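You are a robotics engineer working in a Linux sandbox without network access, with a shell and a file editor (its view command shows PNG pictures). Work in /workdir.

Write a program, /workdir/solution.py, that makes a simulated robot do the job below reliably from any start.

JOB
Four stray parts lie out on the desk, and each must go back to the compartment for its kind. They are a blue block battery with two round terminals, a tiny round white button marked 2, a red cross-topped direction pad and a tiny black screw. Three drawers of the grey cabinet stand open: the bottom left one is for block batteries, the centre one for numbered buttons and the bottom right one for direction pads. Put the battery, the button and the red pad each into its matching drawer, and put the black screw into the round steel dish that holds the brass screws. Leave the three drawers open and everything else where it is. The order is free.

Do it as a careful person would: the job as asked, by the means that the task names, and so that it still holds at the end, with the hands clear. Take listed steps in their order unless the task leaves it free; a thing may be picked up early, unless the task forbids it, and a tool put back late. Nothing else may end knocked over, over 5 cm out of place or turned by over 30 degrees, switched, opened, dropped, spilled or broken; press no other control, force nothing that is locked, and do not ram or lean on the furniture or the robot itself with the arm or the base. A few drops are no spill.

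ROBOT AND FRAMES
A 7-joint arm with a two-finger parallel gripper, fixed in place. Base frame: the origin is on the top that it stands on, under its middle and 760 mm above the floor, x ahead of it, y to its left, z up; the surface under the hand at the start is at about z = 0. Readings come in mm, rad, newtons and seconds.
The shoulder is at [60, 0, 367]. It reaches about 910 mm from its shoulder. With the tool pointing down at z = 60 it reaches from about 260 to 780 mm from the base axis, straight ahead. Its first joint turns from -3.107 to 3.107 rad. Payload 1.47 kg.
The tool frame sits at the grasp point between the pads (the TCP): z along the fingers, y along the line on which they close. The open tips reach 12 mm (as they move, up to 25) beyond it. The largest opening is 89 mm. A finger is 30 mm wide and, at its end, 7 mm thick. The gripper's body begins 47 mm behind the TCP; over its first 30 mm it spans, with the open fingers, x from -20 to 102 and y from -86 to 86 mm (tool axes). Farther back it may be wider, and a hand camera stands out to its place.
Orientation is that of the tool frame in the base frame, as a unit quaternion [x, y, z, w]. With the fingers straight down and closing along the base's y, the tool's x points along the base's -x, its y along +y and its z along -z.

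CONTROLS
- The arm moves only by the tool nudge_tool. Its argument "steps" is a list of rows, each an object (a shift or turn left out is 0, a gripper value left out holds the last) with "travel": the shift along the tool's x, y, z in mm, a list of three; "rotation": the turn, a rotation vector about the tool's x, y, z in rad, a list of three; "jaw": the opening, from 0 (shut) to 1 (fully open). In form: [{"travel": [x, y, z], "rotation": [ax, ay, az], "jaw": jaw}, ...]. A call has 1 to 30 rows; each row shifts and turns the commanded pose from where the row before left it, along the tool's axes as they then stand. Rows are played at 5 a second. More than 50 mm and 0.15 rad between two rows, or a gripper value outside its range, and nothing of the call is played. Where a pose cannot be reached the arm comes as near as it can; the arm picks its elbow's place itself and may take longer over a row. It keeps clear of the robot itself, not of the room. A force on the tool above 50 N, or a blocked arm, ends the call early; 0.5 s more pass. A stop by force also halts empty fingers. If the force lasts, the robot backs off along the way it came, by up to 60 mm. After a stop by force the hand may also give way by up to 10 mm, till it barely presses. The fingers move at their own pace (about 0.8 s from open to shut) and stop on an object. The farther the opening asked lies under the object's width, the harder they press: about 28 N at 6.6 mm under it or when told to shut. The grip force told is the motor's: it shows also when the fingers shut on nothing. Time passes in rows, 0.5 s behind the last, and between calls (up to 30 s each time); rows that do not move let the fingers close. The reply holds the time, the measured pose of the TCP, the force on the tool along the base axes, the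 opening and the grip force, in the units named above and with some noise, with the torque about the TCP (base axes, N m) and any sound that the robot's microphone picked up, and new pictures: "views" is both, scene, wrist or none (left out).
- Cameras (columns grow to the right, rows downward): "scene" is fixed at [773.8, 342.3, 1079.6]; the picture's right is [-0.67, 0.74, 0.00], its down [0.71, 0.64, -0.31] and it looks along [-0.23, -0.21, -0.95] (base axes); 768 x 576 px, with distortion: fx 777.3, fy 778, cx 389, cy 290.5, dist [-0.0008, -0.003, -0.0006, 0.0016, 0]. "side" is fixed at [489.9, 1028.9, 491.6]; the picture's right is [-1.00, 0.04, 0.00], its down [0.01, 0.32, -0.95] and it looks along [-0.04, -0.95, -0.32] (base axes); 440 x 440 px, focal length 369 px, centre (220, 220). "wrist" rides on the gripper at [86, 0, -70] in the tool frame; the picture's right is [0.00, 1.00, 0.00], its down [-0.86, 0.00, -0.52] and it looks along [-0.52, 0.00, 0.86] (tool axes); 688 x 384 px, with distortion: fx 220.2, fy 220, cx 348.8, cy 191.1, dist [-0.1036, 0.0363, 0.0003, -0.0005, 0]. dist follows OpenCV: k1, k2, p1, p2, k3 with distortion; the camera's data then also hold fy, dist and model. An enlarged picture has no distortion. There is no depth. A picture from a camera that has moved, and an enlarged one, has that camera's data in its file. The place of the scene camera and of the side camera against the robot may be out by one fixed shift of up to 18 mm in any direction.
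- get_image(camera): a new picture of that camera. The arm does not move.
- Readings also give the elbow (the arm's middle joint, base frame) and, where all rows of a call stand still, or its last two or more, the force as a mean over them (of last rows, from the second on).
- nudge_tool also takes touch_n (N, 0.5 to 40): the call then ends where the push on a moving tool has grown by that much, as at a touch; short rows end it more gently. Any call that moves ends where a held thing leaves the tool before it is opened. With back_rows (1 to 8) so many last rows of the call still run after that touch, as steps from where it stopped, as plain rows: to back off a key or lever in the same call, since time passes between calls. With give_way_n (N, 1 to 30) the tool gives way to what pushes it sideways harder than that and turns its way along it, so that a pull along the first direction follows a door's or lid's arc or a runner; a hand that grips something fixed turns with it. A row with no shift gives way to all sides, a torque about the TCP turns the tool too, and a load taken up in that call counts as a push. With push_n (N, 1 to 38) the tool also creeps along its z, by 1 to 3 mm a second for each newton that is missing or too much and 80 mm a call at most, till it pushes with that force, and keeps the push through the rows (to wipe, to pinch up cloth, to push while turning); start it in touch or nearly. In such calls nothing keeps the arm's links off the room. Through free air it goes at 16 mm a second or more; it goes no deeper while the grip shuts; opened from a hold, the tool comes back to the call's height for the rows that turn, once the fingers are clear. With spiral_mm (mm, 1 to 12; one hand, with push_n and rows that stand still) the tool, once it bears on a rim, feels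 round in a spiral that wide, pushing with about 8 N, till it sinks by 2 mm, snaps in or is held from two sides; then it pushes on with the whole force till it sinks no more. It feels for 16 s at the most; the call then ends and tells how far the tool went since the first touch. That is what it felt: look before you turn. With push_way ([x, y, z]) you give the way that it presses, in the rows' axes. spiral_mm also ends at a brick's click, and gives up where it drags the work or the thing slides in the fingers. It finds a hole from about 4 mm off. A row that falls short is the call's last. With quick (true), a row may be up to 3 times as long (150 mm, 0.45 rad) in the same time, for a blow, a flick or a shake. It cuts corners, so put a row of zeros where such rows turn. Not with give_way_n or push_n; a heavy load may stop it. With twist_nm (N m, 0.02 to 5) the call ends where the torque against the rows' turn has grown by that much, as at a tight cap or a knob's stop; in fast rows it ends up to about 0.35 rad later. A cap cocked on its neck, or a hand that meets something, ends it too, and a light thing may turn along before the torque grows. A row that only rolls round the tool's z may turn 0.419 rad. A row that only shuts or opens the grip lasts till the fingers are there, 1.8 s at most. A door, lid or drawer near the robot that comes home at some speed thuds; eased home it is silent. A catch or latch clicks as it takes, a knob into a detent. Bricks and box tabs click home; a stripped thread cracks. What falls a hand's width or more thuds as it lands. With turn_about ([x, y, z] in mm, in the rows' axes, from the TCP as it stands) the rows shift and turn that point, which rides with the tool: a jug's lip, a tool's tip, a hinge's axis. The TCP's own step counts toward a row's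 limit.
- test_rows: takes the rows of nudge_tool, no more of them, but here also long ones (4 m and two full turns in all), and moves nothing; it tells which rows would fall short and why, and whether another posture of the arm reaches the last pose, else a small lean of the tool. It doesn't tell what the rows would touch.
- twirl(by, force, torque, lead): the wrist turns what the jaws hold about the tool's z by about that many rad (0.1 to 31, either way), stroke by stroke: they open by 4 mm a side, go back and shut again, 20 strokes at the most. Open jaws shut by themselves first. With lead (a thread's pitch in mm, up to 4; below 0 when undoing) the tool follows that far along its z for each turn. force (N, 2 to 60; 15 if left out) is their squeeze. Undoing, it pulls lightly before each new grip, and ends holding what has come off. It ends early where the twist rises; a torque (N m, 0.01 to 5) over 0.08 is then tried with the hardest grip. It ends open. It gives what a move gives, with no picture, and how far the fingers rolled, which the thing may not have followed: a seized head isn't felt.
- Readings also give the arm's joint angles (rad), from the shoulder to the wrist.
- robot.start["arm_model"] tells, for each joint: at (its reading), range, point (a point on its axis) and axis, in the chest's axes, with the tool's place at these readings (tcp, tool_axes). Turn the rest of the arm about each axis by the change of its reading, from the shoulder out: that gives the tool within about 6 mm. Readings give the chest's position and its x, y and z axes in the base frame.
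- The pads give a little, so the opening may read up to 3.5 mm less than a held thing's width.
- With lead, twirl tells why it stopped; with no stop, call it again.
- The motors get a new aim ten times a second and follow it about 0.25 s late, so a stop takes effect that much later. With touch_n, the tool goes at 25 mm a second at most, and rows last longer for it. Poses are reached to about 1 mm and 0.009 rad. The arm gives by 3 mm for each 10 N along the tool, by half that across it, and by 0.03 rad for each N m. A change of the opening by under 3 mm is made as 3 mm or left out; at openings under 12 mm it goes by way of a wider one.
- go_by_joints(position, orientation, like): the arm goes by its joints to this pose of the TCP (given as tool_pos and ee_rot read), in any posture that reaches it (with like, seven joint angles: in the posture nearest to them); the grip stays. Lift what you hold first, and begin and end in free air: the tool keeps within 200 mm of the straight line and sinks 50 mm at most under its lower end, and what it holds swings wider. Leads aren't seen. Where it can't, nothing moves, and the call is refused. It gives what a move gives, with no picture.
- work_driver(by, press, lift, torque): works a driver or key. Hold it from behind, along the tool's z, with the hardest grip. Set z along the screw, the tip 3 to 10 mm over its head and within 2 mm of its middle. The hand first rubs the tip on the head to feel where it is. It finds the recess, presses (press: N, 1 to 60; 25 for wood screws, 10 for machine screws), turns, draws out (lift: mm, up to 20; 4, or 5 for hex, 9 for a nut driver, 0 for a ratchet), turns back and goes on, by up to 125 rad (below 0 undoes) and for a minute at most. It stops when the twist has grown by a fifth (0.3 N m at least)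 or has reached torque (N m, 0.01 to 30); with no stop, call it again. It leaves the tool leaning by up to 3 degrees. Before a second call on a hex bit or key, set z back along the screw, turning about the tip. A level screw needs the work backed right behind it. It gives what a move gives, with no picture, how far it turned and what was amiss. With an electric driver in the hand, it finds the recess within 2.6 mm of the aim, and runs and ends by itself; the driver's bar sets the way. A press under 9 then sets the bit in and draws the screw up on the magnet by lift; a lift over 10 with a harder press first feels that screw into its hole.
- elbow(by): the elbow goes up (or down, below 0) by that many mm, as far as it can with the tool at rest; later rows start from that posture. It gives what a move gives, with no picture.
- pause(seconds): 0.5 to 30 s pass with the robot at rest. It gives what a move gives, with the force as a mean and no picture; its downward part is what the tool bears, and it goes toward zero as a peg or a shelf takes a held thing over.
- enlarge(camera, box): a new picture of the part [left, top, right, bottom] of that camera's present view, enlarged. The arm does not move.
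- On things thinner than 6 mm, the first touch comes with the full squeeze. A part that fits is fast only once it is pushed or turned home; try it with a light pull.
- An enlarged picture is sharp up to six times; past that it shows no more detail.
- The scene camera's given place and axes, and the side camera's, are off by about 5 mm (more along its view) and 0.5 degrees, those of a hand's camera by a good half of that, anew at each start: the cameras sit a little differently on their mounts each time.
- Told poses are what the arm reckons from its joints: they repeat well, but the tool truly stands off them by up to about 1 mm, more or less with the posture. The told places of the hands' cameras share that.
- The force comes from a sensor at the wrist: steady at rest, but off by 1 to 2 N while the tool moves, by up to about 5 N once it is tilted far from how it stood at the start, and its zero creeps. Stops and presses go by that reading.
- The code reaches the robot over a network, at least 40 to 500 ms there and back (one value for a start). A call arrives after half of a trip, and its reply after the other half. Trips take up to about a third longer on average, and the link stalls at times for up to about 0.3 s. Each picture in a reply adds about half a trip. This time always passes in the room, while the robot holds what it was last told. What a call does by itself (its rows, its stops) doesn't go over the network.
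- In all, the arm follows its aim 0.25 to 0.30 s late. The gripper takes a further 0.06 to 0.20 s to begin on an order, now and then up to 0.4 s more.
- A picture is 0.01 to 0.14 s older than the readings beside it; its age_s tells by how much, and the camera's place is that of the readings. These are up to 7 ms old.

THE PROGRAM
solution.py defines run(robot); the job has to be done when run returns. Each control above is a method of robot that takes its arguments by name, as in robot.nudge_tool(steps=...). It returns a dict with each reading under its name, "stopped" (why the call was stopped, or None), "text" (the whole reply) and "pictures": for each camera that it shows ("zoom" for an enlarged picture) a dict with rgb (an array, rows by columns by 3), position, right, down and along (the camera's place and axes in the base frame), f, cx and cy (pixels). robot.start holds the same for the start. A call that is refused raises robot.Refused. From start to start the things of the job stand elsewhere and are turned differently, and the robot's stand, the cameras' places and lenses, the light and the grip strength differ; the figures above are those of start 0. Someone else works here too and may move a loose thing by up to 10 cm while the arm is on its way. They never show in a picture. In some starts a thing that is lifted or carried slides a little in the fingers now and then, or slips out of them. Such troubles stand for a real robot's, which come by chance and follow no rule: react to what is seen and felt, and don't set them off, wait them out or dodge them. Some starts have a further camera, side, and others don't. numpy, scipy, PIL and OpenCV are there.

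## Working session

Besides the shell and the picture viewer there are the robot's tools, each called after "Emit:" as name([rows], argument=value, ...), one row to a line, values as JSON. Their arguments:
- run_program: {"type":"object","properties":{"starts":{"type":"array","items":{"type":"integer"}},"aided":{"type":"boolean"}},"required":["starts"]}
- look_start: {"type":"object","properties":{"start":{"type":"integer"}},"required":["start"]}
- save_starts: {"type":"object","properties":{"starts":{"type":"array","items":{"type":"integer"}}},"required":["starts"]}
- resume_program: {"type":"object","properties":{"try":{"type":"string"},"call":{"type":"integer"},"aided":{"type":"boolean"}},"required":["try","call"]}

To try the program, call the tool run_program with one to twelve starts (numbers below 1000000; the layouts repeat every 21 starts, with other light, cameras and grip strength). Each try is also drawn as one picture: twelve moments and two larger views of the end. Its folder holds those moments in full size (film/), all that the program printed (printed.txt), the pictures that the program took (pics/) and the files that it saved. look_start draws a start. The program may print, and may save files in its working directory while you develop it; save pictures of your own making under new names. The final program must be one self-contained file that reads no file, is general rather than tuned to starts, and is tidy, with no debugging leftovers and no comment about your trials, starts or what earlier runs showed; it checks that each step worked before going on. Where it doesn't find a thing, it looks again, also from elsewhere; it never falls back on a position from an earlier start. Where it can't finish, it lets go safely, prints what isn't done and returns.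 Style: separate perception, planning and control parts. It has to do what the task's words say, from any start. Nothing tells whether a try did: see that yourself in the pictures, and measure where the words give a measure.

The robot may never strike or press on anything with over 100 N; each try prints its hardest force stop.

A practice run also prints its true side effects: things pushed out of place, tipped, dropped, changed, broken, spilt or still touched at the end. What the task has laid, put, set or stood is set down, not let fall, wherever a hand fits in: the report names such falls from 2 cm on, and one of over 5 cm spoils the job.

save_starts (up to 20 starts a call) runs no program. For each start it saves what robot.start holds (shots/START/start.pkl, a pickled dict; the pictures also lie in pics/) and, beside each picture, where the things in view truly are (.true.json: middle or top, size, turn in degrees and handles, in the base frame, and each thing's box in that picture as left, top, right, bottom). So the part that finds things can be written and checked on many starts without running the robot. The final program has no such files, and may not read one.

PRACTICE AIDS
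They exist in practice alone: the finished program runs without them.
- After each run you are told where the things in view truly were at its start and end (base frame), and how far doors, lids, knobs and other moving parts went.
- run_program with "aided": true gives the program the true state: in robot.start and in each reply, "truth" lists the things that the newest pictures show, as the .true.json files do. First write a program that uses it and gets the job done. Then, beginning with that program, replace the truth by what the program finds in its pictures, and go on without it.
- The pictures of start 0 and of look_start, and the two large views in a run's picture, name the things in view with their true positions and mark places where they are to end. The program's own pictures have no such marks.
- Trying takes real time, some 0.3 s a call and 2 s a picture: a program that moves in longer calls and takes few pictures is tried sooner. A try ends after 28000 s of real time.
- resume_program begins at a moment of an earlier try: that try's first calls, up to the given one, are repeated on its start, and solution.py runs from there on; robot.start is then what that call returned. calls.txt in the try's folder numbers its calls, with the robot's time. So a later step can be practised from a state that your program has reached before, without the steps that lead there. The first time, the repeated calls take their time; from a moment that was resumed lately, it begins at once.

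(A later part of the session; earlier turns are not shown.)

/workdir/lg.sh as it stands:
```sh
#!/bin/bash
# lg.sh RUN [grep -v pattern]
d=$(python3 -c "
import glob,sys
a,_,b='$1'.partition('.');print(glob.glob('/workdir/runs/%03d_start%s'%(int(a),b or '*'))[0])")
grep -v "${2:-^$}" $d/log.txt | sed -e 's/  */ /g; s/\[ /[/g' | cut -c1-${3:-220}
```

```bash
cd /workdir && ./lg.sh 11 'find_parts\|find_dishes' 170 | sed -n '150,260p'; cat runs/011_start2/printed.txt; ls runs/011_start2
```

```text
 #149 nudge 4 [240.4 140.3 102.8] w 40.9 F [-0.2 0.5 -0.1] q [0.6 0.3 -0.1 2.4 0.1 0.4 1.2] 
 #150 nudge 5 [184.7 139. 91. ] w 40.9 F [-0.2 0.6 0.3] q [0.5 0.4 -0.1 2.3 0.1 0.4 1.1] 
LOOK 30 still_there f 693 eye [95. 146. 163.] [311. -0. 0.]
 still_there [-1.1 1.4 0. ] 0.1s
 #152 nudge 10 4.0 [187.6 140.1 33.1] w 40.9 F [-0.1 0.4 0. ] q [0.4 0.6 -0.1 2.3 0.2 0.3 1.1] 
 #153 nudge 8 2.5 [186.6 140.3 26.3] w 40.9 F [0.1 0.2 0.1] q [0.4 0.6 -0.1 2.3 0.2 0.3 1.1] 
 #154 nudge 1 [186.7 140.5 26.1] w 0.0 F [0.3 0.4 0. ] q [0.5 0.6 -0.1 2.3 0.2 0.3 1.1] 
 #155 nudge 1 [186.7 140.5 26.1] w 41.5 F [0.2 0.4 0.1] q [0.5 0.6 -0.1 2.3 0.2 0.3 1.1] 
 #156 nudge 7 [184.1 139.3 91.1] w 41.5 F [-0.1 0. -0.1] q [0.5 0.4 -0.1 2.3 0.1 0.4 1.1] 
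PRINT pad: the fingers closed to 0.0 mm instead of 25 mm
 #157 nudge 3 [184.4 139. 102.7] w 41.5 F [-0.2 0.1 -0.3] q [0.5 0.4 -0.2 2.3 0.1 0.5 1.1] 
 #158 nudge 1 [184.4 138.8 102.7] w 88.7 F [-0.3 0. -0.3] q [0.5 0.4 -0.2 2.3 0.1 0.5 1.1] 
 #160 nudge 9 [98.6 136.2 176.5] w 88.7 F [0. 0.1 0.1] q [0.4 0.2 -0.2 2.3 -0.1 0.5 0.8] 
LOOK 31 examine_drawer f 383 eye [26. 115. 261.] [333. -0. 10.]
 fit_cabinet [Cab([711.5 113.9] 134.99), 0.83] 0.4s
 #163 nudge 9 [250. 195.4 124.4] w 88.7 F [-0.2 0. 0.1] q [0.5 0.1 -0.1 2.6 -0. 0.4 0.5] 
LOOK 32 inspect f 585 eye [181. 140. 197.] [355. -1. 1.]
LOOK 33 inspect f 205 eye [181. 140. 197.] [355. -1. 1.]
 #167 nudge 7 [217.7 177. 232.8] w 88.7 F [-0.8 -0.3 0.2] q [0.4 -0.3 -0.1 2.7 -0.7 0.3 1. ] 
LOOK 34 look_over f 323 eye [180. 144. 335.] [356. -1. 25.]
 #170 nudge 8 [214.3 149.2 122.4] w 88.7 F [0.1 0.1 0.2] q [0.5 0.2 -0.1 2.4 0. 0.5 0.4] 
LOOK 35 inspect f 607 eye [147. 92. 194.] [357. 0. 0.]
 plan_transfer [Rel(w 25 gtilt 0 gcost 0 at [29. 119. 39.] [-32. -5. -1.] fall 21 sink 8 cost 17), Route([[214, 149, 122], [156, 104, 146], [150, 93, 91]]), Route([[150, 
 #173 nudge 1 [214.3 149.2 122.3] w 40.9 F [0.1 0.1 0. ] q [0.5 0.2 -0.1 2.4 0. 0.5 0.4] 
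 #174 nudge 10 [156.4 102.8 145.8] w 40.9 F [0.2 0.2 -0.4] q [0.5 0.4 -0.2 2.1 0.1 0.6 0.9] 
 #175 nudge 5 [151. 93.2 91.2] w 40.9 F [-0.1 0.2 -0.1] q [0.5 0.5 -0.2 2.1 0.2 0.5 0.9] 
LOOK 36 still_there f 694 eye [62. 85. 162.] [322. 0. -0.]
 still_there [-3.1 0.5 0. ] 0.1s
 #177 nudge 10 4.0 [152.1 95.6 32.8] w 40.9 F [-0.1 0.3 0. ] q [0.4 0.7 -0.1 2.1 0.2 0.4 0.8] 
 #178 nudge 7 2.5 [153.5 94.9 25.5] w 40.9 F [-0.2 0.5 0. ] q [0.4 0.7 -0.1 2.1 0.2 0.4 0.8] 
 #179 nudge 1 [153.5 95.1 25.7] w 24.8 F [0.5 0.2 -0.3] q [0.4 0.7 -0.1 2.1 0.2 0.4 0.8] 
 #180 nudge 6 [147.1 105. 81.8] w 24.8 F [0. 0.3 -0.4] q [0.5 0.5 -0.2 2.1 0.2 0.5 0.8] 
 #181 nudge 4 [148. 106.2 102.7] w 24.8 F [-0.1 0.1 -0.2] q [0.5 0.5 -0.2 2.1 0.1 0.5 0.9] 
 #182 nudge 28 [145.3 113. 108.8] w 24.8 F [0. 0.1 -0.2] q [0.3 0.4 0. 2.2 -0.1 0.5 -0.2] 
 #183 nudge 28 [142.7 119. 115.5] w 24.8 F [-0.4 0.4 0.3] q [-0. 0.4 0.3 2.3 -0.3 0.4 -1.3] 
 #184 nudge 17 5.0 [41.9 119.9 116.8] w 24.8 F [-0.3 0.5 0.1] q [-0.2 0.5 0.3 2. -0.3 0.5 -1.5] 
 #185 nudge 10 5.0 [30.3 118.9 59.6] w 24.8 F [-0.3 0.2 -0.2] q [-0.1 0.7 0.2 2. -0.3 0.4 -1.5] 
 #186 nudge 8 2.5 [30.6 119.7 52. ] w 24.8 F [0.2 0. 0. ] q [-0.1 0.7 0.2 2. -0.3 0.4 -1.5] 
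 #187 nudge 1 [31.2 120.4 52.7] w 31.6 F [0. 0. 0.4] q [-0.1 0.7 0.2 2. -0.3 0.4 -1.5] 
 #188 nudge 3 [29.7 120.1 60.3] w 31.6 F [-0.1 0.3 -0.1] q [-0.1 0.7 0.2 2. -0.3 0.4 -1.5] 
 #189 nudge 6 [42. 119.7 115.9] w 31.6 F [-0.6 0.2 0. ] q [-0.1 0.5 0.2 2. -0.3 0.5 -1.5] 
 #190 nudge 9 [142.5 118.9 115.8] w 31.6 F [-0.4 0. 0.4] q [0. 0.4 0.3 2.3 -0.3 0.4 -1.3] 
 #191 nudge 10 [263.1 119.1 130.5] w 31.6 F [-0.3 -0.2 0. ] q [0.2 0.2 0.3 2.4 -0.3 0.4 -1. ] 
 #192 nudge 1 [262.9 119.2 130.2] w 88.7 F [-0.2 -0.1 0.1] q [0.2 0.2 0.3 2.4 -0.3 0.4 -1. ] 
 #194 nudge 17 [180.6 127.7 153.8] w 88.7 F [-0.5 0.1 0.4] q [0.2 0.2 0.1 2.4 -0.1 0.5 -0.2] 
 #195 nudge 17 [98.7 135.6 176.7] w 88.7 F [-0.4 -0.3 0.4] q [0.3 0.2 -0.1 2.3 -0.2 0.5 0.8] 
LOOK 37 has_arrived f 381 eye [26. 114. 262.] [333. -0. 10.]
 newcomer_area 1697.62 0.0s
PRINT pad: put away
 #198 nudge 13 [350.5 241.3 152.3] w 88.7 F [-0.3 0.1 0.1] q [0.6 -0.2 0.1 2.8 -0.2 0.6 2.1] 
LOOK 38 inspect_dish f 396 eye [276. 269. 235.] [295. -0. 8.]
 brass_area 78.25 0.0s
 #201 nudge 8 [205.6 285. 122.8] w 88.7 F [-0.2 0.5 0.1] q [0.4 -0. -0.2 2.8 -0. 0.4 1.4] 
LOOK 39 inspect f 666 eye [125. 325. 194.] [289. -0. -0.]
 plan_transfer [Rel(w 4 gtilt 0 gcost 1 at [284. 266. 24.] [16. 0. -0.] fall 7 sink 3 cost 6), Route([[206, 285, 123], [128, 323, 102], [128, 323, 90]]), Route([[128, 323
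 #204 nudge 1 [205.7 285.2 123.2] w 19.5 F [-0.1 0.2 0.2] q [0.4 -0. -0.2 2.8 -0. 0.4 1.4] 
 #205 nudge 18 [128.4 322.7 101.6] w 19.5 F [0. 0.3 0.2] q [0.2 0.1 -0.3 2.7 0.1 0.3 -0.3] 
 #206 nudge 3 [128.4 322.9 89. ] w 19.5 F [-0.2 0.7 0.2] q [0.2 0.2 -0.2 2.7 0.1 0.3 -0.3] 
LOOK 40 still_there f 1298 eye [72. 254. 160.] [367. -0. -0.]
 still_there [3.3 0.6 0. ] 0.1s
 #208 nudge 10 4.0 [125.8 319.7 32.1] w 19.5 F [-0.5 0.1 0.2] q [0.1 0.4 -0. 2.7 0.4 0.1 -0.5] 
 #209 nudge 11 2.5 [125.8 320.1 25.1] w 19.5 F [-0.2 0. 0.6] q [0.1 0.4 -0. 2.7 0.4 0.1 -0.5] stopped in row 10: the force on the tool changed by as much as was asked; th
 #210 nudge 1 [125.8 320.1 25.1] w 3.7 F [-0.2 0.1 0. ] q [0.1 0.4 -0. 2.7 0.4 0.1 -0.5] 
 #211 nudge 5 [126.9 319.9 57.1] w 3.7 F [-0.2 0. -0.1] q [0.2 0.3 -0.2 2.7 0.3 0.2 -0.4] 
 #212 nudge 27 [204.8 292.9 62.9] w 3.7 F [-0.1 0.4 0.3] q [0.1 0.2 0. 2.8 -0.1 0.1 -1.1] 
 #213 nudge 27 [283.8 266.1 68.1] w 3.7 F [0.3 0.2 0.3] q [0. 0.2 0.3 2.8 -0.4 0.1 -1.9] 
LOOK 41 dish_in_place f 308 eye [368. 290. 139.] [511. 0. 0.]
 #215 nudge 4 5.0 [283.3 265.6 47.2] w 3.7 F [-0.1 0.2 0. ] q [0.2 0.3 0.1 2.8 -0.6 0.1 -1.7] 
 #216 nudge 4 2.5 [283.6 266.2 42.5] w 3.7 F [-0.3 0. 0. ] q [0.2 0.3 0.1 2.8 -0.6 0. -1.7] 
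 #217 nudge 1 [283.5 266. 42.8] w 12.7 F [-0.4 0.2 0.7] q [0.2 0.3 0.1 2.8 -0.6 0. -1.7] 
 #218 nudge 3 [284.7 266.3 46.7] w 12.7 F [0.1 0.2 -0.3] q [0.2 0.3 0.1 2.8 -0.6 0.1 -1.7] 
 #219 nudge 4 [283.5 266.4 68.8] w 12.7 F [0.1 0. 0.1] q [0. 0.2 0.3 2.8 -0.5 0.1 -1.8] 
 #220 nudge 8 [283.2 265.1 148.8] w 12.7 F [-0.2 -0.1 0.5] q [-0. -0.2 0.5 2.9 0.2 0.5 -2.3] 
 #221 nudge 1 [283.3 265.2 148.5] w 88.3 F [-0.1 0.1 0.4] q [-0. -0.2 0.5 2.9 0.2 0.5 -2.3] 
 #223 nudge 24 [317.2 253.3 150.9] w 88.3 F [-0.3 0.2 0.1] q [-0.2 -0.3 0.9 2.9 0.6 0.5 -0.6] 
 #224 nudge 24 [350.1 241.4 152.4] w 88.3 F [-0.6 0.5 0.1] q [-0.4 -0.5 1.3 2.8 0.6 0.6 1.5] 
LOOK 42 has_arrived f 396 eye [275. 269. 235.] [295. -0. 8.]
 newcomer_area 32.75 0.0s
PRINT screw: put away
PRINT all four parts are put away
battery: the part slipped out of the fingers
battery: put away
button: put away
pad: the part slipped out of the fingers
pad: the fingers closed to 0.0 mm instead of 25 mm
pad: put away
screw: put away
all four parts are put away
cpu 69
L.pkl
calls.txt
film
film.png
log.txt
pics
printed.txt
solution.py
```

```bash
cd /workdir && cat src/a_models.py src/d_control.py
```

```text
"""Put four stray parts back: battery, button and direction pad into their drawers, screw into the dish.

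Sections: models (shapes of the hand, the cabinet and the parts), perception (pictures to poses),
planning (poses to collision-free motions), control (motions to robot calls) and the job itself.
Lengths are in mm and angles in rad, in the base frame unless a name says otherwise.

A "stance" is a tool pose as six numbers: x, y, z, azimuth of the tool's x, roll of the closing line
out of the level, and tilt about the closing line (roll = tilt = 0: fingers straight down).
"""
from dataclasses import dataclass, replace
from functools import lru_cache
from itertools import islice, product

import cv2
import numpy as np
from scipy.ndimage import map_coordinates
from scipy.optimize import least_squares, minimize
from scipy.spatial.transform import Rotation

# ======================================================================================================
# Models
# ======================================================================================================

UP = np.array([0.0, 0.0, 1.0])
CORNER_SIGNS = np.array(list(product((-1.0, 1.0), repeat=3)))

MAX_OPENING = 88.9
# The edges of a finger that the hand's camera sees against the desk, as (x, out from the pad, on from the tip).
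FINGER_OUTLINE = [[(13.8, 8.6, -11), (13.8, 8.6, -3.5)], [(14.7, 7, -1.5), (14.7, 2.5, -1.5)],
                  [(10, 0, -2.4), (-10, 0, -2.4)], [(-13.8, 0, -8), (-13.8, 0, -36)]]
DRAWER_PITCH, ROW_PITCH = 116.0, 77.0
DRAWER_HALF, DRAWER_WALL = 54.0, 3.0
DRAWER_FRONT, CABINET_FRONT = 75.0, -45.0
DRAWER_BOTTOM, DRAWER_FLOOR, DRAWER_RIM = 8.0, 12.0, 76.0
HANDLE_HALF, HANDLE_DEPTH, HANDLE_HEIGHT = 32.5, 16.0, 47.0
LABEL_HEIGHT = 26.0
CABINET_HALF, CABINET_TOP = 181.0, 238.0
DISH_RADIUS, DISH_RIM, DISH_FLOOR, DISH_FLOOR_RADIUS = 49.5, 24.0, 14.5, 36.0
STAND = np.array([[[-280.0, -228.0, 68.0], [147.0, 228.0, 102.0]],
                  [[-25.0, -85.0, 0.0], [135.0, 85.0, 440.0]]])

# (column, row) of each part's drawer; columns count to the right as one faces the cabinet.
DRAWER_OF = {"battery": (-1, 0), "button": (0, 1), "pad": (1, 0)}
CENTRE_DRAWER = DRAWER_OF["button"]
# Length, width and height of each part as it normally rests; the battery's is without its terminals.
PART_SIZE = {"battery": (26.0, 17.5, 45.0), "button": (10.0, 10.0, 10.0),
             "pad": (25.0, 25.0, 8.0), "screw": (7.5, 4.0, 4.0)}
# How far over the desk the fingertips stay when they take a part; the button's flange passes under them.
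TIP_HEIGHT = {"battery": 2.0, "button": 2.5, "pad": 1.0, "screw": 0.0}


class Trouble(Exception):
    """A step did not work; the message says what was noticed."""


class Dropped(Trouble):
    """The held part has left the fingers."""


def unit(vector):
    return vector / np.maximum(np.linalg.norm(vector, axis=-1, keepdims=True), 1e-9)


def wrap(angle):
    return (angle + np.pi) % (2 * np.pi) - np.pi


def heading(azimuth):
    return np.stack([np.cos(azimuth), np.sin(azimuth), np.zeros_like(azimuth)], axis=-1)


def yaw_matrix(yaw):
    return Rotation.from_rotvec([0.0, 0.0, yaw]).as_matrix()


def attitude(stance):
    """Rotation matrices of one or many stances."""
    return Rotation.from_euler("ZXY", stance[..., 3:] + [0.0, np.pi, 0.0]).as_matrix()


def to_stance(position, axes):
    return np.r_[position, np.arctan2(axes[0, 1], -axes[1, 1]), -np.arcsin(np.clip(axes[2, 1], -1, 1)),
                 np.arctan2(axes[2, 0], -axes[2, 2])]


def shifted(stance, shift):
    moved = np.array(stance, float)
    moved[..., :3] += shift
    return moved


def box(x, y, z):
    """An axis-aligned box as [lowest corner, highest corner]."""
    return np.sort(np.array([x, y, z], float).T, axis=0)


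def box_corners(boxes):
    return boxes.mean(-2)[..., None, :] + CORNER_SIGNS * np.diff(boxes, axis=-2) / 2


def box_edge_points(boxes, spacing):
    points = []
    for corners in box_corners(boxes):
        for i, bit in product(range(8), (1, 2, 4)):
            if not i & bit:
                count = int(np.linalg.norm(corners[i + bit] - corners[i]) / spacing) + 2
                points.append(np.linspace(corners[i], corners[i + bit], count))
    return np.unique(np.concatenate(points).round(1), axis=0)


def fingertip(opening):
    """How far the fingertips reach beyond the TCP: they swing on a 55 mm linkage."""
    return np.sqrt(55.0 ** 2 - (opening / 2 - 9.0) ** 2) - 29.9


def hand_boxes(opening):
    """The hand in the tool frame: fingertips, fingers, linkage, body, camera and wrist."""
    half, tip = opening / 2, fingertip(opening)
    finger = [(15.5, half, half + 7.5, 11, 0), (16, half, half + 15, 44, 11), (15, half - 2, half + 22, 54, 44),
              (15, half - 4, half + 31, 72, 54), (7.5, half + 20, half + 40, 80, 62),
              (7.5, 40, min(half + 52, 86), 95, 69)]
    boxes = [box((-x, x), (side * y0, side * y1), (tip - back, tip - front))
             for x, y0, y1, back, front in finger for side in (-1, 1)]
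    boxes += [box((-23, 29), (-52, 52), (-75, -45)), box((-31, 34), (-52, 52), (-110, -75)),
              box((-39, 39), (-50, 50), (-150, -110)), box((-58, -30), (-22, 22), (-123, -82)),
              box((73, 111), (-16, 16), (-104, -67)), box((34, 75), (-6, 6), (-131, -94)),
              box((-42, 42), (-42, 42), (-295, -150))]
    return np.array(boxes)


@dataclass
class Lens:
    """Place and axes (right, down, along) of the hand's camera in the tool frame."""
    position: np.ndarray
    axes: np.ndarray


@dataclass
class Part:
    """A loose part resting on a level surface; its length lies along yaw."""
    kind: str
    centre: np.ndarray
    yaw: float
    size: tuple
    quality: float = 1.0

    @property
    def floor(self):
        return self.centre[2] - self.size[2] / 2

    @property
    def is_round(self):
        return self.size[0] == self.size[1]

    @property
    def radius(self):
        return self.size[0] / 2 if self.is_round else np.hypot(*self.size[:2]) / 2

    def corners(self):
        return self.centre + (CORNER_SIGNS * self.size / 2) @ yaw_matrix(self.yaw).T


@dataclass
class Cabinet:
    """The drawer cabinet. Its frame lies on the desk under the open centre drawer, x out of the front."""
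    origin: np.ndarray
    yaw: float
    pushed_in: float = 0.0

    @property
    def axes(self):
        return yaw_matrix(self.yaw)

    @property
    def outward(self):
        return heading(self.yaw)

    def to_base(self, local):
        return np.asarray(local, float) @ self.axes.T + self.origin

    def to_local(self, point):
        return (np.asarray(point, float) - self.origin) @ self.axes

    def front(self, drawer):
        if drawer not in DRAWER_OF.values():
            return CABINET_FRONT
        return DRAWER_FRONT - (self.pushed_in if drawer == CENTRE_DRAWER else 0.0)

    def overhangs(self, point):
        """Whether a place on the desk lies under the centre drawer or close before it."""
        x, y, _ = self.to_local(point)
        return x < self.front(CENTRE_DRAWER) + HANDLE_DEPTH + 15 and abs(y) < DRAWER_PITCH - DRAWER_HALF

    def inside(self, drawer):
        """The part of an open drawer's inside that stands out of the cabinet, in the cabinet's frame."""
        y, z, half = drawer[0] * DRAWER_PITCH, drawer[1] * ROW_PITCH, DRAWER_HALF - DRAWER_WALL
        return box((CABINET_FRONT, self.front(drawer) - DRAWER_WALL), (y - half, y + half),
                   (z + DRAWER_FLOOR, z + DRAWER_RIM))

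    def boxes(self, hollow=None, handles=True):
        """Solid boxes in the cabinet's frame; the drawer `hollow` is given by its three walls instead."""
        boxes = [box((-215, CABINET_FRONT), (-CABINET_HALF, CABINET_HALF), (0, CABINET_TOP))]
        for drawer in product((-1, 0, 1), (0, 1, 2)):
            y, z, front = drawer[0] * DRAWER_PITCH, drawer[1] * ROW_PITCH, self.front(drawer)
            width, height = (y - DRAWER_HALF, y + DRAWER_HALF), (z + DRAWER_BOTTOM, z + DRAWER_RIM)
            if handles or drawer != CENTRE_DRAWER:
                boxes.append(box((front, front + HANDLE_DEPTH), (y - HANDLE_HALF, y + HANDLE_HALF),
                                 (z + HANDLE_HEIGHT - 5, z + HANDLE_HEIGHT + 4)))
            if drawer == hollow:
                boxes.append(box((front - DRAWER_WALL, front), width, height))
                boxes += [box((CABINET_FRONT, front), (edge, edge - side * DRAWER_WALL), height)
                          for side, edge in zip((-1, 1), width)]
            elif drawer in DRAWER_OF.values():
                boxes.append(box((CABINET_FRONT, front), width, height))
        return np.array(boxes)

    @staticmethod
    def keep_out():
        """Room left to the wall with what stands along it, and to the shelf over the cabinet."""
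        return np.array([box((-900, -90), (-2000, 2000), (0, 1500)), box((-900, 15), (-2000, 2000), (560, 1500))])


class ArmModel:
    """The arm's reach, from the joint axes that the robot reports."""

    def __init__(self, start):
        model = start["arm_model"]
        chest, chest_axes = np.array(start["chest position"]), np.array(start["chest axes"])
        _, self.shoulder, _, elbow, _, wrist, _ = np.array(model["point"]) @ chest_axes + chest
        self.span = np.linalg.norm(elbow - self.shoulder) + np.linalg.norm(wrist - elbow)
        to_wrist = np.array(model["tool_axes"]) @ np.subtract(model["point"][5], model["tcp"])
        self.wrist_back, self.wrist_aside = -to_wrist[2], np.hypot(*to_wrist[:2])

    def wrist(self, stances):
        """Where the wrist joint would be, and how far the last joint would be turned from its middle."""
        axes = attitude(stances)
        along = axes[..., 2]
        behind = stances[..., :3] - self.wrist_back * along
        inward = self.shoulder - behind
        aside = unit(inward - along * (inward * along).sum(-1, keepdims=True))
        return behind + self.wrist_aside * aside, np.arccos(np.clip(-(aside * axes[..., 0]).sum(-1), -1, 1))

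    def slack(self, stances):
        """How far stances lie within the arm's reach: 30 is at ease, and below zero is out of it."""
        wrist, twist = self.wrist(stances)
        offset = wrist - self.shoulder
        outer = self.span - 4 - np.linalg.norm(offset, axis=-1)
        inner = (np.linalg.norm(offset[..., :2], axis=-1) - 145) / 4
        return np.min([outer, inner, 30 * (2.8 - twist)], axis=0)
# ======================================================================================================
# Control
# ======================================================================================================

# Longest row in mm: in free travel, with a part in the fingers, in tight places, and feeling for a surface.
BRISK, GENTLE, CAUTIOUS, CREEPING = 42.0, 24.0, 6.0, 1.0
MM_PER_RAD = 300.0
ROWS_PER_CALL = 30


class Hand:
    """The arm with its gripper and camera. The azimuth in `stance` counts on past a full turn."""

    def __init__(self, robot):
        self.robot = robot
        self.stance, self.held_width = np.zeros(6), None
        self.note(robot.start, 0.0)
        self.first_picture = robot.start["pictures"]["wrist"]
        camera, axes = View(self.first_picture), attitude(self.stance)
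        self.lens = Lens((camera.position - self.stance[:3]) @ axes, axes.T @ camera.axes)
        self.mount_error = np.zeros(3)

    @property
    def is_contorted(self):
        """Whether the elbow has drifted far to one side."""
        return abs(self.joints[2]) > 0.9

    def call(self, control, **arguments):
        try:
            return getattr(self.robot, control)(**arguments)
        except self.robot.Refused as refusal:
            raise Trouble(f"the robot refused {control}: {refusal}") from refusal

    def note(self, reply, azimuth):
        self.stance = to_stance(reply["tool_pos"], Rotation.from_quat(reply["ee_rot"]).as_matrix())
        self.stance[3] = azimuth + wrap(self.stance[3] - azimuth)
        self.opening, self.grip_force, self.joints = reply["width"], reply["gripper_force"], reply["joint angles"]

    def rows(self, stances):
        """Rows that lead from the present stance through the given ones."""
        stances = np.vstack([self.stance, stances])
        axes = attitude(stances)
        travels = (np.diff(stances[:, :3], axis=0)[:, None] @ axes[:-1])[:, 0]
        turns = Rotation.from_matrix(axes[:-1].transpose(0, 2, 1) @ axes[1:]).as_rotvec()
        return [{"travel": travel.tolist(), "rotation": turn.tolist()} for travel, turn in zip(travels, turns)]

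    def aligned(self, stances):
        """Stances shifted by whole turns so that the first of them continues the present azimuth."""
        stances = np.array(stances, float, ndmin=2)
        stances[:, 3] += 2 * np.pi * round((self.stance[3] - stances[0, 3]) / (2 * np.pi))
        return stances

    def can_follow(self, *paths):
        """Whether the arm reaches every stance along paths that follow on from one another."""
        stances = [self.stance]
        for path in paths:
            path = np.array(path, float, ndmin=2)
            path[:, 3] += 2 * np.pi * round((stances[-1][3] - path[0, 3]) / (2 * np.pi))
            for goal in path:
                stances += list(np.linspace(stances[-1], goal, int(np.ceil(leg_size(stances[-1], goal) / 330 - 0.01)) + 1)[1:])
        try:
            return len(stances) == 1 or not self.call("test_rows", steps=self.rows(stances[1:])).get("would fall short")
        except Trouble:
            return False

    def move(self, goal, pace=BRISK, touch=None, **options):
        """Go straight to a stance; with `touch` (N), stop at a contact and tell whether there was one."""
        if touch is not None:
            options["touch_n"] = touch
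        origin, size = self.stance, leg_size(self.stance, goal)
        if size < 0.8:
            return False
        rows_needed = size / pace * (1.0 if touch else np.pi / 2)
        calls = int(np.ceil(rows_needed / (ROWS_PER_CALL - 2)))
        for end in np.linspace(origin, goal, calls + 1)[1:]:
            shares = np.linspace(0, 1, int(rows_needed / calls) + (2 if touch else 4))[1:, None]
            shares = shares if touch else (1 - np.cos(np.pi * shares)) / 2
            reply = self.call("nudge_tool", steps=self.rows(self.stance + shares * (end - self.stance)), **options)
            self.note(reply, end[3])
            self.check_hold(reply)
            if reply["stopped"] and touch and "force" in reply["stopped"]:
                return True
            if reply["stopped"] or leg_size(self.stance, end) > 12:
                raise Trouble(f"the arm did not get where it was sent ({reply['stopped']})")
        return False

    def check_hold(self, reply):
        if self.held_width is None:
            return
        if "left the tool" in (reply["stopped"] or "") or self.opening < max(0.45 * self.held_width, 1.0):
            self.held_width = None
            raise Dropped("the part slipped out of the fingers")

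    def follow(self, stances, pace=BRISK):
        """Go along a path that begins where the hand is."""
        for goal in self.aligned(stances)[1:]:
            self.move(goal, pace)

    def jump(self, stance, joints):
        """Go to a stance by the joints, in the posture nearest to the given one."""
        reply = self.call("go_by_joints", position=stance[:3].tolist(), like=list(joints),
                          orientation=Rotation.from_matrix(attitude(stance)).as_quat().tolist())
        self.note(reply, stance[3])
        if reply["stopped"]:
            raise Trouble(f"the arm did not get where it was sent ({reply['stopped']})")

    def open(self, opening):
        self.held_width = None
        if abs(opening - self.opening) > 1.5 or self.grip_force > 5:
            self.note(self.call("nudge_tool", steps=[{"jaw": min(opening / MAX_OPENING, 1.0)}]), self.stance[3])

    def grip(self, width, **options):
        """Shut the fingers, and make sure that they stopped on something about this wide."""
        self.note(self.call("nudge_tool", steps=[{"jaw": 0.0}], **options), self.stance[3])
        if not max(width - 5.0, 1.8) < self.opening < width + 4.0:
            raise Trouble(f"the fingers closed to {self.opening:.1f} mm instead of {width:.0f} mm")
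        self.held_width = self.opening

    def look(self, points=None):
        """An enlarged picture from the hand's camera that frames the given points, or all that it sees."""
        axes = attitude(self.stance)
        camera_axes = dict(zip(("right", "down", "along"), (axes @ self.lens.axes).T))
        whole = View({**self.first_picture, **camera_axes, "position": self.stance[:3] + axes @ self.lens.position})
        middle, half = whole.size / 2, whole.size / 2
        if points is not None:
            pixels = np.clip(whole.project(points), 0, whole.size)
            half = half * np.clip((np.ptp(pixels, axis=0) / whole.size).max(), 1 / 6, 1.0)
            middle = np.clip((pixels.min(0) + pixels.max(0)) / 2, half, whole.size - half)
        frame = np.clip(np.r_[middle - half, middle + half], 0, np.tile(whole.size, 2))
        view = View(self.call("enlarge", camera="wrist", box=frame.tolist())["pictures"]["zoom"], None, self.mount_error)
        axes = view.axes @ self.lens.axes.T
        view.tool = (view.told_position - axes @ self.lens.position, axes, self.opening)
        return view

    def look_at_fingers(self):
        tips = hand_boxes(self.opening)[:4] + np.array([[-6.0], [6.0]])
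        return self.look(box_corners(tips[:2]).reshape(-1, 3) @ attitude(self.stance).T + self.stance[:3])


def leg_size(start, goal):
    """Length of a leg in mm, or its turn in the same measure if that is more."""
    return max(np.linalg.norm(goal[:3] - start[:3]), MM_PER_RAD * np.abs(goal[3:] - start[3:]).sum())
```

```bash
cd /workdir && cat src/c_planning.py
```

```text
# ======================================================================================================
# Planning
# ======================================================================================================

# Clearances kept in free travel, in the order of Room.gaps: furniture, desk, loose things, reach.
EMPTY_MARGINS = np.array([20.0, 70.0, 20.0, 0.0])
LOADED_MARGINS = np.array([16.0, 26.0, 9.0, 0.0])
HOVER = 65.0
LONGEST_FALL = 38.0


def box_gap(positions, axes, own, others):
    """Least separation of boxes on posed frames from axis-aligned boxes; below zero where they overlap."""
    own_axes = axes.transpose(0, 2, 1)
    crossed = np.cross(own_axes[:, :, None], np.eye(3)).reshape(-1, 9, 3) + 1e-6
    normals = unit(np.concatenate([np.broadcast_to(np.eye(3), axes.shape), own_axes, crossed], axis=1))
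    own_middle = (normals @ positions[:, :, None] + normals @ axes @ own.mean(1).T).astype(np.float32)
    own_reach = (np.abs(normals @ axes) @ (own[:, 1] - own[:, 0]).T / 2).astype(np.float32)
    gaps = []
    for low, high in others:
        middle, reach = (normals @ (low + high) / 2).astype(np.float32), np.abs(normals) @ (high - low) / 2
        apart = np.abs(own_middle - middle[..., None]) - own_reach - reach.astype(np.float32)[..., None]
        gaps.append(apart.max(1).min(1))
    return np.min(gaps, axis=0)


def evolve(cost, low, high, samples=2000, seeds=16, rounds=20):
    """Minimise a cost within bounds from many starting points; gives the ends reached, the best first."""
    random, low, high = np.random.default_rng(0), np.array(low, float), np.array(high, float)
    values = random.uniform(low, high, (samples, len(low)))
    costs = cost(values)
    keep = np.argsort(costs)[:seeds]
    values, costs, each = values[keep], costs[keep], np.arange(seeds)
    for spread in np.geomspace(0.12, 0.006, rounds):
        trials = np.clip(values[:, None] + spread * (high - low) * random.normal(size=(seeds, 16, len(low))), low, high)
        trial_costs = cost(trials.reshape(-1, len(low))).reshape(seeds, -1)
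        best = trial_costs.argmin(1)
        better = trial_costs[each, best] < costs
        values[better], costs[better] = trials[each, best][better], trial_costs[each, best][better]
    order = np.argsort(costs)
    return values[order], costs[order]


def shortfall(values, wanted):
    return np.maximum(wanted - values, 0.0)


def distinct(items, stance_of):
    """Items in their order, without those whose stance is much like an earlier one."""
    kept = []
    for item in items:
        differences = [stance_of(item) - stance_of(other) for other in kept]
        if all(np.linalg.norm(d[:3]) + 100 * np.abs(wrap(d[3:])).sum() > 25 for d in differences):
            kept.append(item)
    return kept


@dataclass
class Load:
    """A held part: its size, and its centre and axes in the tool frame (one set, or one for each stance)."""
    size: tuple
    centre: np.ndarray
    axes: np.ndarray

    def posed(self, stances):
        axes = attitude(stances)
        return stances[..., :3] + (axes @ self.centre[..., None])[..., 0], axes @ self.axes


@dataclass
class Grasp:
    """A way to take a part. It is `square` when the pads meet the part's faces without turning it."""
    part: Part
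    stance: np.ndarray
    width: float
    load: Load
    square: bool
    cost: float = 0.0

    @property
    def opening(self):
        return self.width + (16.0 if self.square else 26.0)

    @property
    def release_opening(self):
        return max(self.width + 7.0, 13.0)

    @property
    def hover(self):
        return shifted(self.stance, -HOVER * attitude(self.stance)[:, 2])


@dataclass
class Release:
    """Where to let go of a part: at `stance` it is `fall` over the floor, and the hand has room to `sink`."""
    grasp: Grasp
    stance: np.ndarray
    fall: float
    sink: float
    cost: float


@dataclass
class Route:
    """Stances joined by straight legs: out of where the hand is, then across to the way in at the goal."""
    way_out: np.ndarray
    way_in: np.ndarray

    @property
    def stances(self):
        return np.vstack([self.way_out, self.way_in])


@lru_cache
def hand_shape(opening):
    boxes = hand_boxes(opening)
    return boxes, np.concatenate([box_edge_points(boxes[:2], 6.0), box_edge_points(boxes[2:], 45.0)])


@dataclass
class Room:
    """All that the hand has to keep clear of. The drawer `hollow` may be entered."""
    arm: ArmModel
    cabinet: Cabinet
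    clutter: tuple = ()
    hollow: tuple = None
    handle_held: bool = False

    def gaps(self, stances, opening, load=None):
        """For each stance the clearance from furniture, desk and loose things, and the slack in reach."""
        cabinet = self.cabinet
        furniture = np.concatenate([cabinet.boxes(self.hollow, not self.handle_held), cabinet.keep_out()])
        bodies = [(stances[:, :3], attitude(stances), *hand_shape(round(opening)))]
        if load is not None:
            block = np.array([[-0.5], [0.5]])[None] * load.size
            bodies.append((*load.posed(stances), block, box_edge_points(block, 6.0)))
        gaps = np.full((len(stances), 4), 200.0)
        for positions, axes, boxes, outline in bodies:
            points = positions[:, None] + outline @ axes.transpose(0, 2, 1)
            fixed = np.minimum(box_gap(positions, axes, boxes, STAND),
                               box_gap(cabinet.to_local(positions), cabinet.axes.T @ axes, boxes, furniture))
            gaps[:, :2] = np.minimum(gaps[:, :2], np.c_[fixed, points[..., 2].min(1)])
            low = gaps[:, 1] < 150
            for clutter in self.clutter:
                gaps[low, 2] = np.minimum(gaps[low, 2], clutter.gap(points[low]).min(1))
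        gaps[:, 3] = self.arm.slack(stances)
        return gaps

    def least_gaps(self, starts, ends, opening, load=None, count=12):
        """The least clearances on straight legs between stances."""
        stances = np.linspace(starts, ends, count + 1, axis=1)[:, 1:]
        return self.gaps(stances.reshape(-1, 6), opening, load).reshape(len(starts), count, 4).min(1)


def plan_looks(room, lens, here, targets, eye, opening, leeway=40.0):
    """Stances that show the targets to the hand's camera from near the place `eye`, the best first."""
    cabinet, hand = room.cabinet, hand_boxes(opening)[:13] + np.array([[-4.0], [4.0]])
    walls = cabinet.boxes(room.hollow) + np.array([[1.0], [-1.0]])

    def stances(values):
        return shifted(values, -attitude(values) @ lens.position)

    def cost(values):
        poses = stances(values)
        in_tool = (targets - poses[:, None, :3]) @ attitude(poses)
        in_camera = (in_tool - lens.position) @ lens.axes
        beyond = np.abs(in_camera[..., :2]) / np.maximum(in_camera[..., 2:], 20.0) - (1.2, 0.72)
        hidden = (sight_blocked(lens.position, in_tool, hand) | sight_blocked(values[:, None, :3], targets, STAND)
                  | sight_blocked(cabinet.to_local(values[:, None, :3]), cabinet.to_local(targets), walls))
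        unsafe = shortfall(room.gaps(poses, opening), EMPTY_MARGINS + (8, 8, 8, 22)) @ (6, 6, 2, 4)
        return (unsafe + 150 * hidden.mean(1) + 400 * np.maximum(beyond, 0).sum(-1).mean(1)
                + 20 * (np.linalg.norm(values[:, :3] - eye, axis=1) / leeway) ** 2 + 20 * np.abs(values[:, 4])
                + 8 * np.abs(values[:, 5]) + 3 * np.abs(wrap(values[:, 3] - here[3])))

    reach = np.array([120.0, 120.0, 120.0, np.pi, 0.5, 0.9])
    middle = np.r_[eye, here[3], 0.0, 0.0]
    poses = stances(evolve(cost, middle - reach, middle + reach, samples=1200, seeds=10, rounds=14)[0])
    safe = (room.gaps(poses, opening) > (12, 40, -50, 0)).all(1)
    return distinct(poses[safe], lambda stance: stance)


def make_grasp(part, azimuth, tilt):
    """The grasp that lays the pads on the upper part of a part, with the tool turned and tilted so."""
    turn = 0.0 if part.is_round else wrap(azimuth - part.yaw)
    quarters = round(turn / (np.pi / 2))
    width = part.size[1 - quarters % 2]
    stance = np.array([0.0, 0.0, 0.0, azimuth, 0.0, tilt])
    axes = attitude(stance)
    pad = np.array([(x, 0.0, fingertip(width) - z) for x in np.linspace(-15.5, 15.5, 17) for z in range(30)]) @ axes.T
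    bite = min(part.size[2] - TIP_HEIGHT[part.kind], 19.0)
    lowest = pad[:, 2].min()
    stance[:2] = part.centre[:2] - pad[pad[:, 2] < lowest + bite].mean(0)[:2]
    stance[2] = part.floor + part.size[2] - bite - lowest
    load = Load(part.size, (part.centre - stance[:3]) @ axes, axes.T @ yaw_matrix(azimuth - quarters * np.pi / 2))
    return Grasp(part, stance, width, load, abs(turn - quarters * np.pi / 2) < 0.2)


def plan_grasps(room, part, here):
    """The grasps of a part that keep clear of the furniture, the best first."""
    azimuths = part.yaw + np.radians(np.arange(0, 360, 15))
    if part.kind == "screw":
        azimuths = part.yaw + np.radians([0, 180, 10, 190, -10, 170])
    tilts = np.radians(np.arange(-50, 81, 5) if part.kind == "battery" else [0, -10, 10, -20, 20, -35, 35])
    by_opening = {}
    for azimuth, tilt in product(azimuths, tilts):
        grasp = make_grasp(part, azimuth, tilt)
        by_opening.setdefault(grasp.opening, []).append(grasp)
    feasible = []
    for opening, grasps in by_opening.items():
        stances = np.array([grasp.stance for grasp in grasps])
        gaps = room.least_gaps(np.array([grasp.hover for grasp in grasps]), stances, opening, count=5)
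        askew = 0.0 if part.is_round else np.abs(wrap(4 * (stances[:, 3] - part.yaw))) / 4
        costs = (shortfall(gaps, (9, 0, 6, 25)) @ (3, 0, 2, 0.3) + 60 * askew + 0.5 * np.abs(wrap(stances[:, 3] - here[3]))
                 + (4 if part.kind == "battery" else 60) * np.abs(stances[:, 5]))
        feasible += [replace(grasp, cost=cost) for grasp, cost, gap in zip(grasps, costs, gaps)
                     if gap[0] > 2 and gap[1] > -0.5 and gap[3] > 2]
    return sorted(feasible, key=lambda grasp: grasp.cost)


def plan_handle_grips(room, travel):
    """Stances that hold the centre drawer's handle by its ends and are clear over a slide inward, the best first."""
    cabinet, grips = room.cabinet, []
    tips = box_corners(hand_boxes(2 * HANDLE_HALF)[:2]).reshape(-1, 3)
    for tilt in np.radians(np.r_[35:86:5, -35:-86:-5]):
        stance = np.array([0.0, 0.0, 0.0, cabinet.yaw + np.pi * (tilt > 0), 0.0, tilt])
        corners = tips @ attitude(stance).T @ cabinet.axes
        x, _, z = corners[corners[:, 0].argmin()]
        over_handle = 14.0 * (abs(tilt) / (np.pi / 2)) ** 3
        stance[:3] = cabinet.to_base([cabinet.front(CENTRE_DRAWER) + 3 - x, 0, ROW_PITCH + HANDLE_HEIGHT + over_handle - z])
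        held = replace(room, cabinet=replace(cabinet, pushed_in=cabinet.pushed_in + max(travel, 0.0) + 12), handle_held=True)
        ends = [shifted(stance, -travel * cabinet.outward), shifted(stance, 45 * cabinet.outward)]
        gaps = held.least_gaps(np.array([stance, stance]), np.array(ends), MAX_OPENING, count=6).min(0)
        if gaps[0] > 4 and gaps[2] > 4 and gaps[3] > 2:
            grips.append((shortfall(gaps, (12, 0, 15, 30)) @ (3, 0, 2, 0.5) + 10 * abs(abs(tilt) - 1.1), stance))
    return [stance for _, stance in sorted(grips, key=lambda grip: grip[0])]


def plan_releases(room, place, grasps):
    """Ways to set a part down in a place with one of its grasps, the best first.

    A battery is set down squarely on a face, which may be the next one round the closing line;
    the flat parts may lean a little and then settle by themselves.
    """
    room = replace(room, hollow=place.drawer, clutter=(place.contents,))
    releases = []
    for width in sorted({grasp.width for grasp in grasps}):
        best_by_tilt = {round(grasp.stance[5], 2): grasp for grasp in grasps[::-1] if grasp.width == width}
        part = grasps[0].part
        quarters = (0, -1, 1) if part.kind == "battery" and part.size[2] < max(part.size) else (0,)
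        holds = sorted(((tilt + quarter * np.pi / 2, grasp, abs(quarter)) for tilt, grasp in best_by_tilt.items()
                        for quarter in quarters if abs(tilt + quarter * np.pi / 2) < 1.45), key=lambda hold: hold[0])
        releases += search_releases(room, place, holds)
    return distinct(sorted(releases, key=lambda release: release.cost), lambda release: release.stance)


def search_releases(room, place, holds):
    """Optimise where to let go, over holds of one width given as (tilt when level, grasp, quarter turns)."""
    level_tilts, grasps, turned = zip(*holds)
    centres, axes = (np.array([getattr(grasp.load, name) for grasp in grasps]) for name in ("centre", "axes"))
    hold_costs = np.array([grasp.cost for grasp in grasps]) + 5 * np.array(turned)
    size, opening, floor = grasps[0].part.size, grasps[0].release_opening, place.centre[2]
    tips = box_corners(hand_boxes(grasps[0].width)[:2]).reshape(-1, 3)
    lean = 0.07 if grasps[0].part.kind == "battery" else 0.7

    def posed(values):
        hold = values[:, 6].astype(int)
        load = Load(size, centres[hold], axes[hold])
        stances = np.c_[np.zeros((len(values), 3)), values[:, 3:5], values[:, 5] + np.take(level_tilts, hold)]
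        middle, turn = load.posed(stances)
        bottom = middle[:, 2] - np.abs(turn[:, 2]) @ size / 2
        lowest = np.minimum(bottom, (attitude(stances)[:, 2] @ tips.T).min(1))
        stances[:, :2] = (place.spot(values[:, :2]) - middle)[:, :2]
        stances[:, 2] = floor + values[:, 2] - lowest
        return stances, load, values[:, 2] + bottom - lowest

    def cost(values):
        stances, load, fall = posed(values)
        gaps = room.gaps(stances, opening, load)
        return (shortfall(gaps, (6, 0, 4, 2)) @ (3, 0, 2.5, 2) + 0.08 * shortfall(gaps[:, 3], 30)
                + 0.6 * fall + 0.5 * np.maximum(fall - 16, 0) + 8 * np.abs(values[:, 4:6]).sum(1)
                + hold_costs[values[:, 6].astype(int)] + np.linalg.norm(values[:, :2] / place.half, axis=1))

    values, costs = evolve(cost, [*-place.half, 0, -np.pi, -lean, -lean, 0],
                           [*place.half, LONGEST_FALL, np.pi, lean, lean, len(holds) - 1e-6], 4000, 24, 26)
    stances, _, falls = posed(values)
    releases = []
    for stance, fall, value, total in zip(stances, falls, values, costs):
        grasp, depths = grasps[int(value[6])], np.arange(0.0, value[2] + 4)
        gaps = room.gaps(shifted(np.tile(stance, (len(depths), 1)), -depths[:, None] * UP), opening, grasp.load)
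        clear = np.logical_and.accumulate((gaps[:, 0] > 2) & (gaps[:, 2] > 1) & (gaps[:, 3] > 0))
        if clear[0] and fall <= LONGEST_FALL:
            releases.append(Release(grasp, stance, fall, depths[clear][-1], total))
    return releases


def leg_costs(starts, ends, load):
    """Length of straight legs; a load makes the high ones dear, for it should never have far to fall."""
    change = ends - starts
    lengths = np.linalg.norm(change[..., :3], axis=-1) + 100 * np.abs(change[..., 3:]).sum(-1)
    if load is not None:
        lengths = lengths * (1 + np.maximum((starts + ends)[..., 2] / 2 - 50, 0) / 30)
    return lengths + 15 * (lengths > 0)


def escapes(room, stance, opening, load, margins):
    """Ways from a stance out to free air, as an array of four stances each, and their costs."""
    back, outward = -attitude(stance)[:, 2], room.cabinet.outward
    radial = unit((stance[:3] - room.arm.shoulder) * [1, 1, 0])
    stages = ([0 * UP, 35 * back, 80 * back, 55 * outward + 12 * UP, 120 * outward + 15 * UP,
               *(55 * UP + 12 * heading(room.cabinet.yaw + np.arange(6) * np.pi / 3))],
              [rise * UP for rise in (0, 12, 22, 32, 45, 60, 80, 120, 170, 240)],
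              [away * outward for away in (0, 50, 100, 160, 240)] + [70 * radial, -70 * radial])
    least = np.minimum(room.gaps(stance[None], opening, load)[0] - (1, 0.5, 2, 1), (3, margins[1], 1, 0))
    ways, costs = stance[None, None], np.zeros(1)
    for shifts in stages:
        ways = np.array([np.vstack([way, shifted(way[-1], shift)]) for way in ways for shift in shifts])
        gaps = room.least_gaps(ways[:, -2], ways[:, -1], opening, load, 10)
        costs = (np.repeat(costs, len(shifts)) + leg_costs(ways[:, -2], ways[:, -1], load)
                 + shortfall(gaps, margins) @ (25, 0, 15, 0))
        fit = (gaps >= least).all(1)
        ways, costs = ways[fit], costs[fit]
    order = np.argsort(costs)
    order = order[(room.gaps(ways[order, -1], opening, load) >= margins).all(1)]
    _, first = np.unique(ways[order, -1, :3] // 25, axis=0, return_index=True)
    keep = order[np.sort(first)][:60]
    return ways[keep], costs[keep]


def plan_routes(room, start, goal, opening, load=None):
    """Routes between two stances, the best first."""
    margins = EMPTY_MARGINS if load is None else LOADED_MARGINS
    goal = np.r_[goal[:3], start[3] + wrap(goal[3] - start[3]), goal[4:]]
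    (outs, out_costs), (ins, in_costs) = (escapes(room, end, opening, load, margins) for end in (start, goal))
    other_way = np.array([0, 0, 0, -2 * np.pi * np.sign(goal[3] - start[3]), 0, 0])
    options = np.array(list(product(range(len(outs)), range(len(ins)), (0, 1), (0, 1, 2))), int).reshape(-1, 4)
    first, last = outs[options[:, 0], -1], ins[options[:, 1], -1] + options[:, 2:3] * other_way
    middle = (first + last) / 2
    radii = [np.linalg.norm(stances[:, :2] - room.arm.shoulder[:2], axis=1) for stances in (first, last, middle)]
    bulge = np.choose(options[:, 3], [0.0, (radii[0] + radii[1]) / 2 - radii[2] + 30, -90.0])
    middle[:, :2] += bulge[:, None] * unit(middle[:, :2] - room.arm.shoulder[:2])
    costs = (out_costs[options[:, 0]] + in_costs[options[:, 1]] + 20 * (options[:, 3] > 0)
             + leg_costs(first, middle, load) + leg_costs(middle, last, load))
    order = np.argsort(costs)
    for batch in np.split(order, [10, 60, *range(200, 5000, 200)])[:-1]:
        for starts, ends in ((first, middle), (middle, last)):
            if len(batch):
                batch = batch[crossable(room, starts[batch], ends[batch], opening, load, margins)]
        for index in batch:
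            leaving, entering, spin, bend = options[index]
            way_out = np.vstack([outs[leaving], middle[index]]) if bend else outs[leaving]
            yield Route(without_repeats(way_out), without_repeats(ins[entering, ::-1] + spin * other_way))


def without_repeats(stances):
    return stances[np.r_[True, np.diff(stances, axis=0).any(1)]]


def crossable(room, starts, ends, opening, load, margins):
    """Which legs keep the margins, and never take a load over a drawer that is not its own."""
    fit = (room.least_gaps(starts, ends, opening, load, 10) >= margins).all(1)
    if load is not None:
        x, y, _ = np.moveaxis(room.cabinet.to_local(load.posed(np.linspace(starts, ends, 12).reshape(-1, 6))[0]), -1, 0)
        for drawer in set(DRAWER_OF.values()) - {room.hollow}:
            over = (x < room.cabinet.front(drawer) + 12) & (np.abs(y - drawer[0] * DRAWER_PITCH) < DRAWER_HALF)
            fit &= ~over.reshape(12, -1).any(0)
    return fit
```

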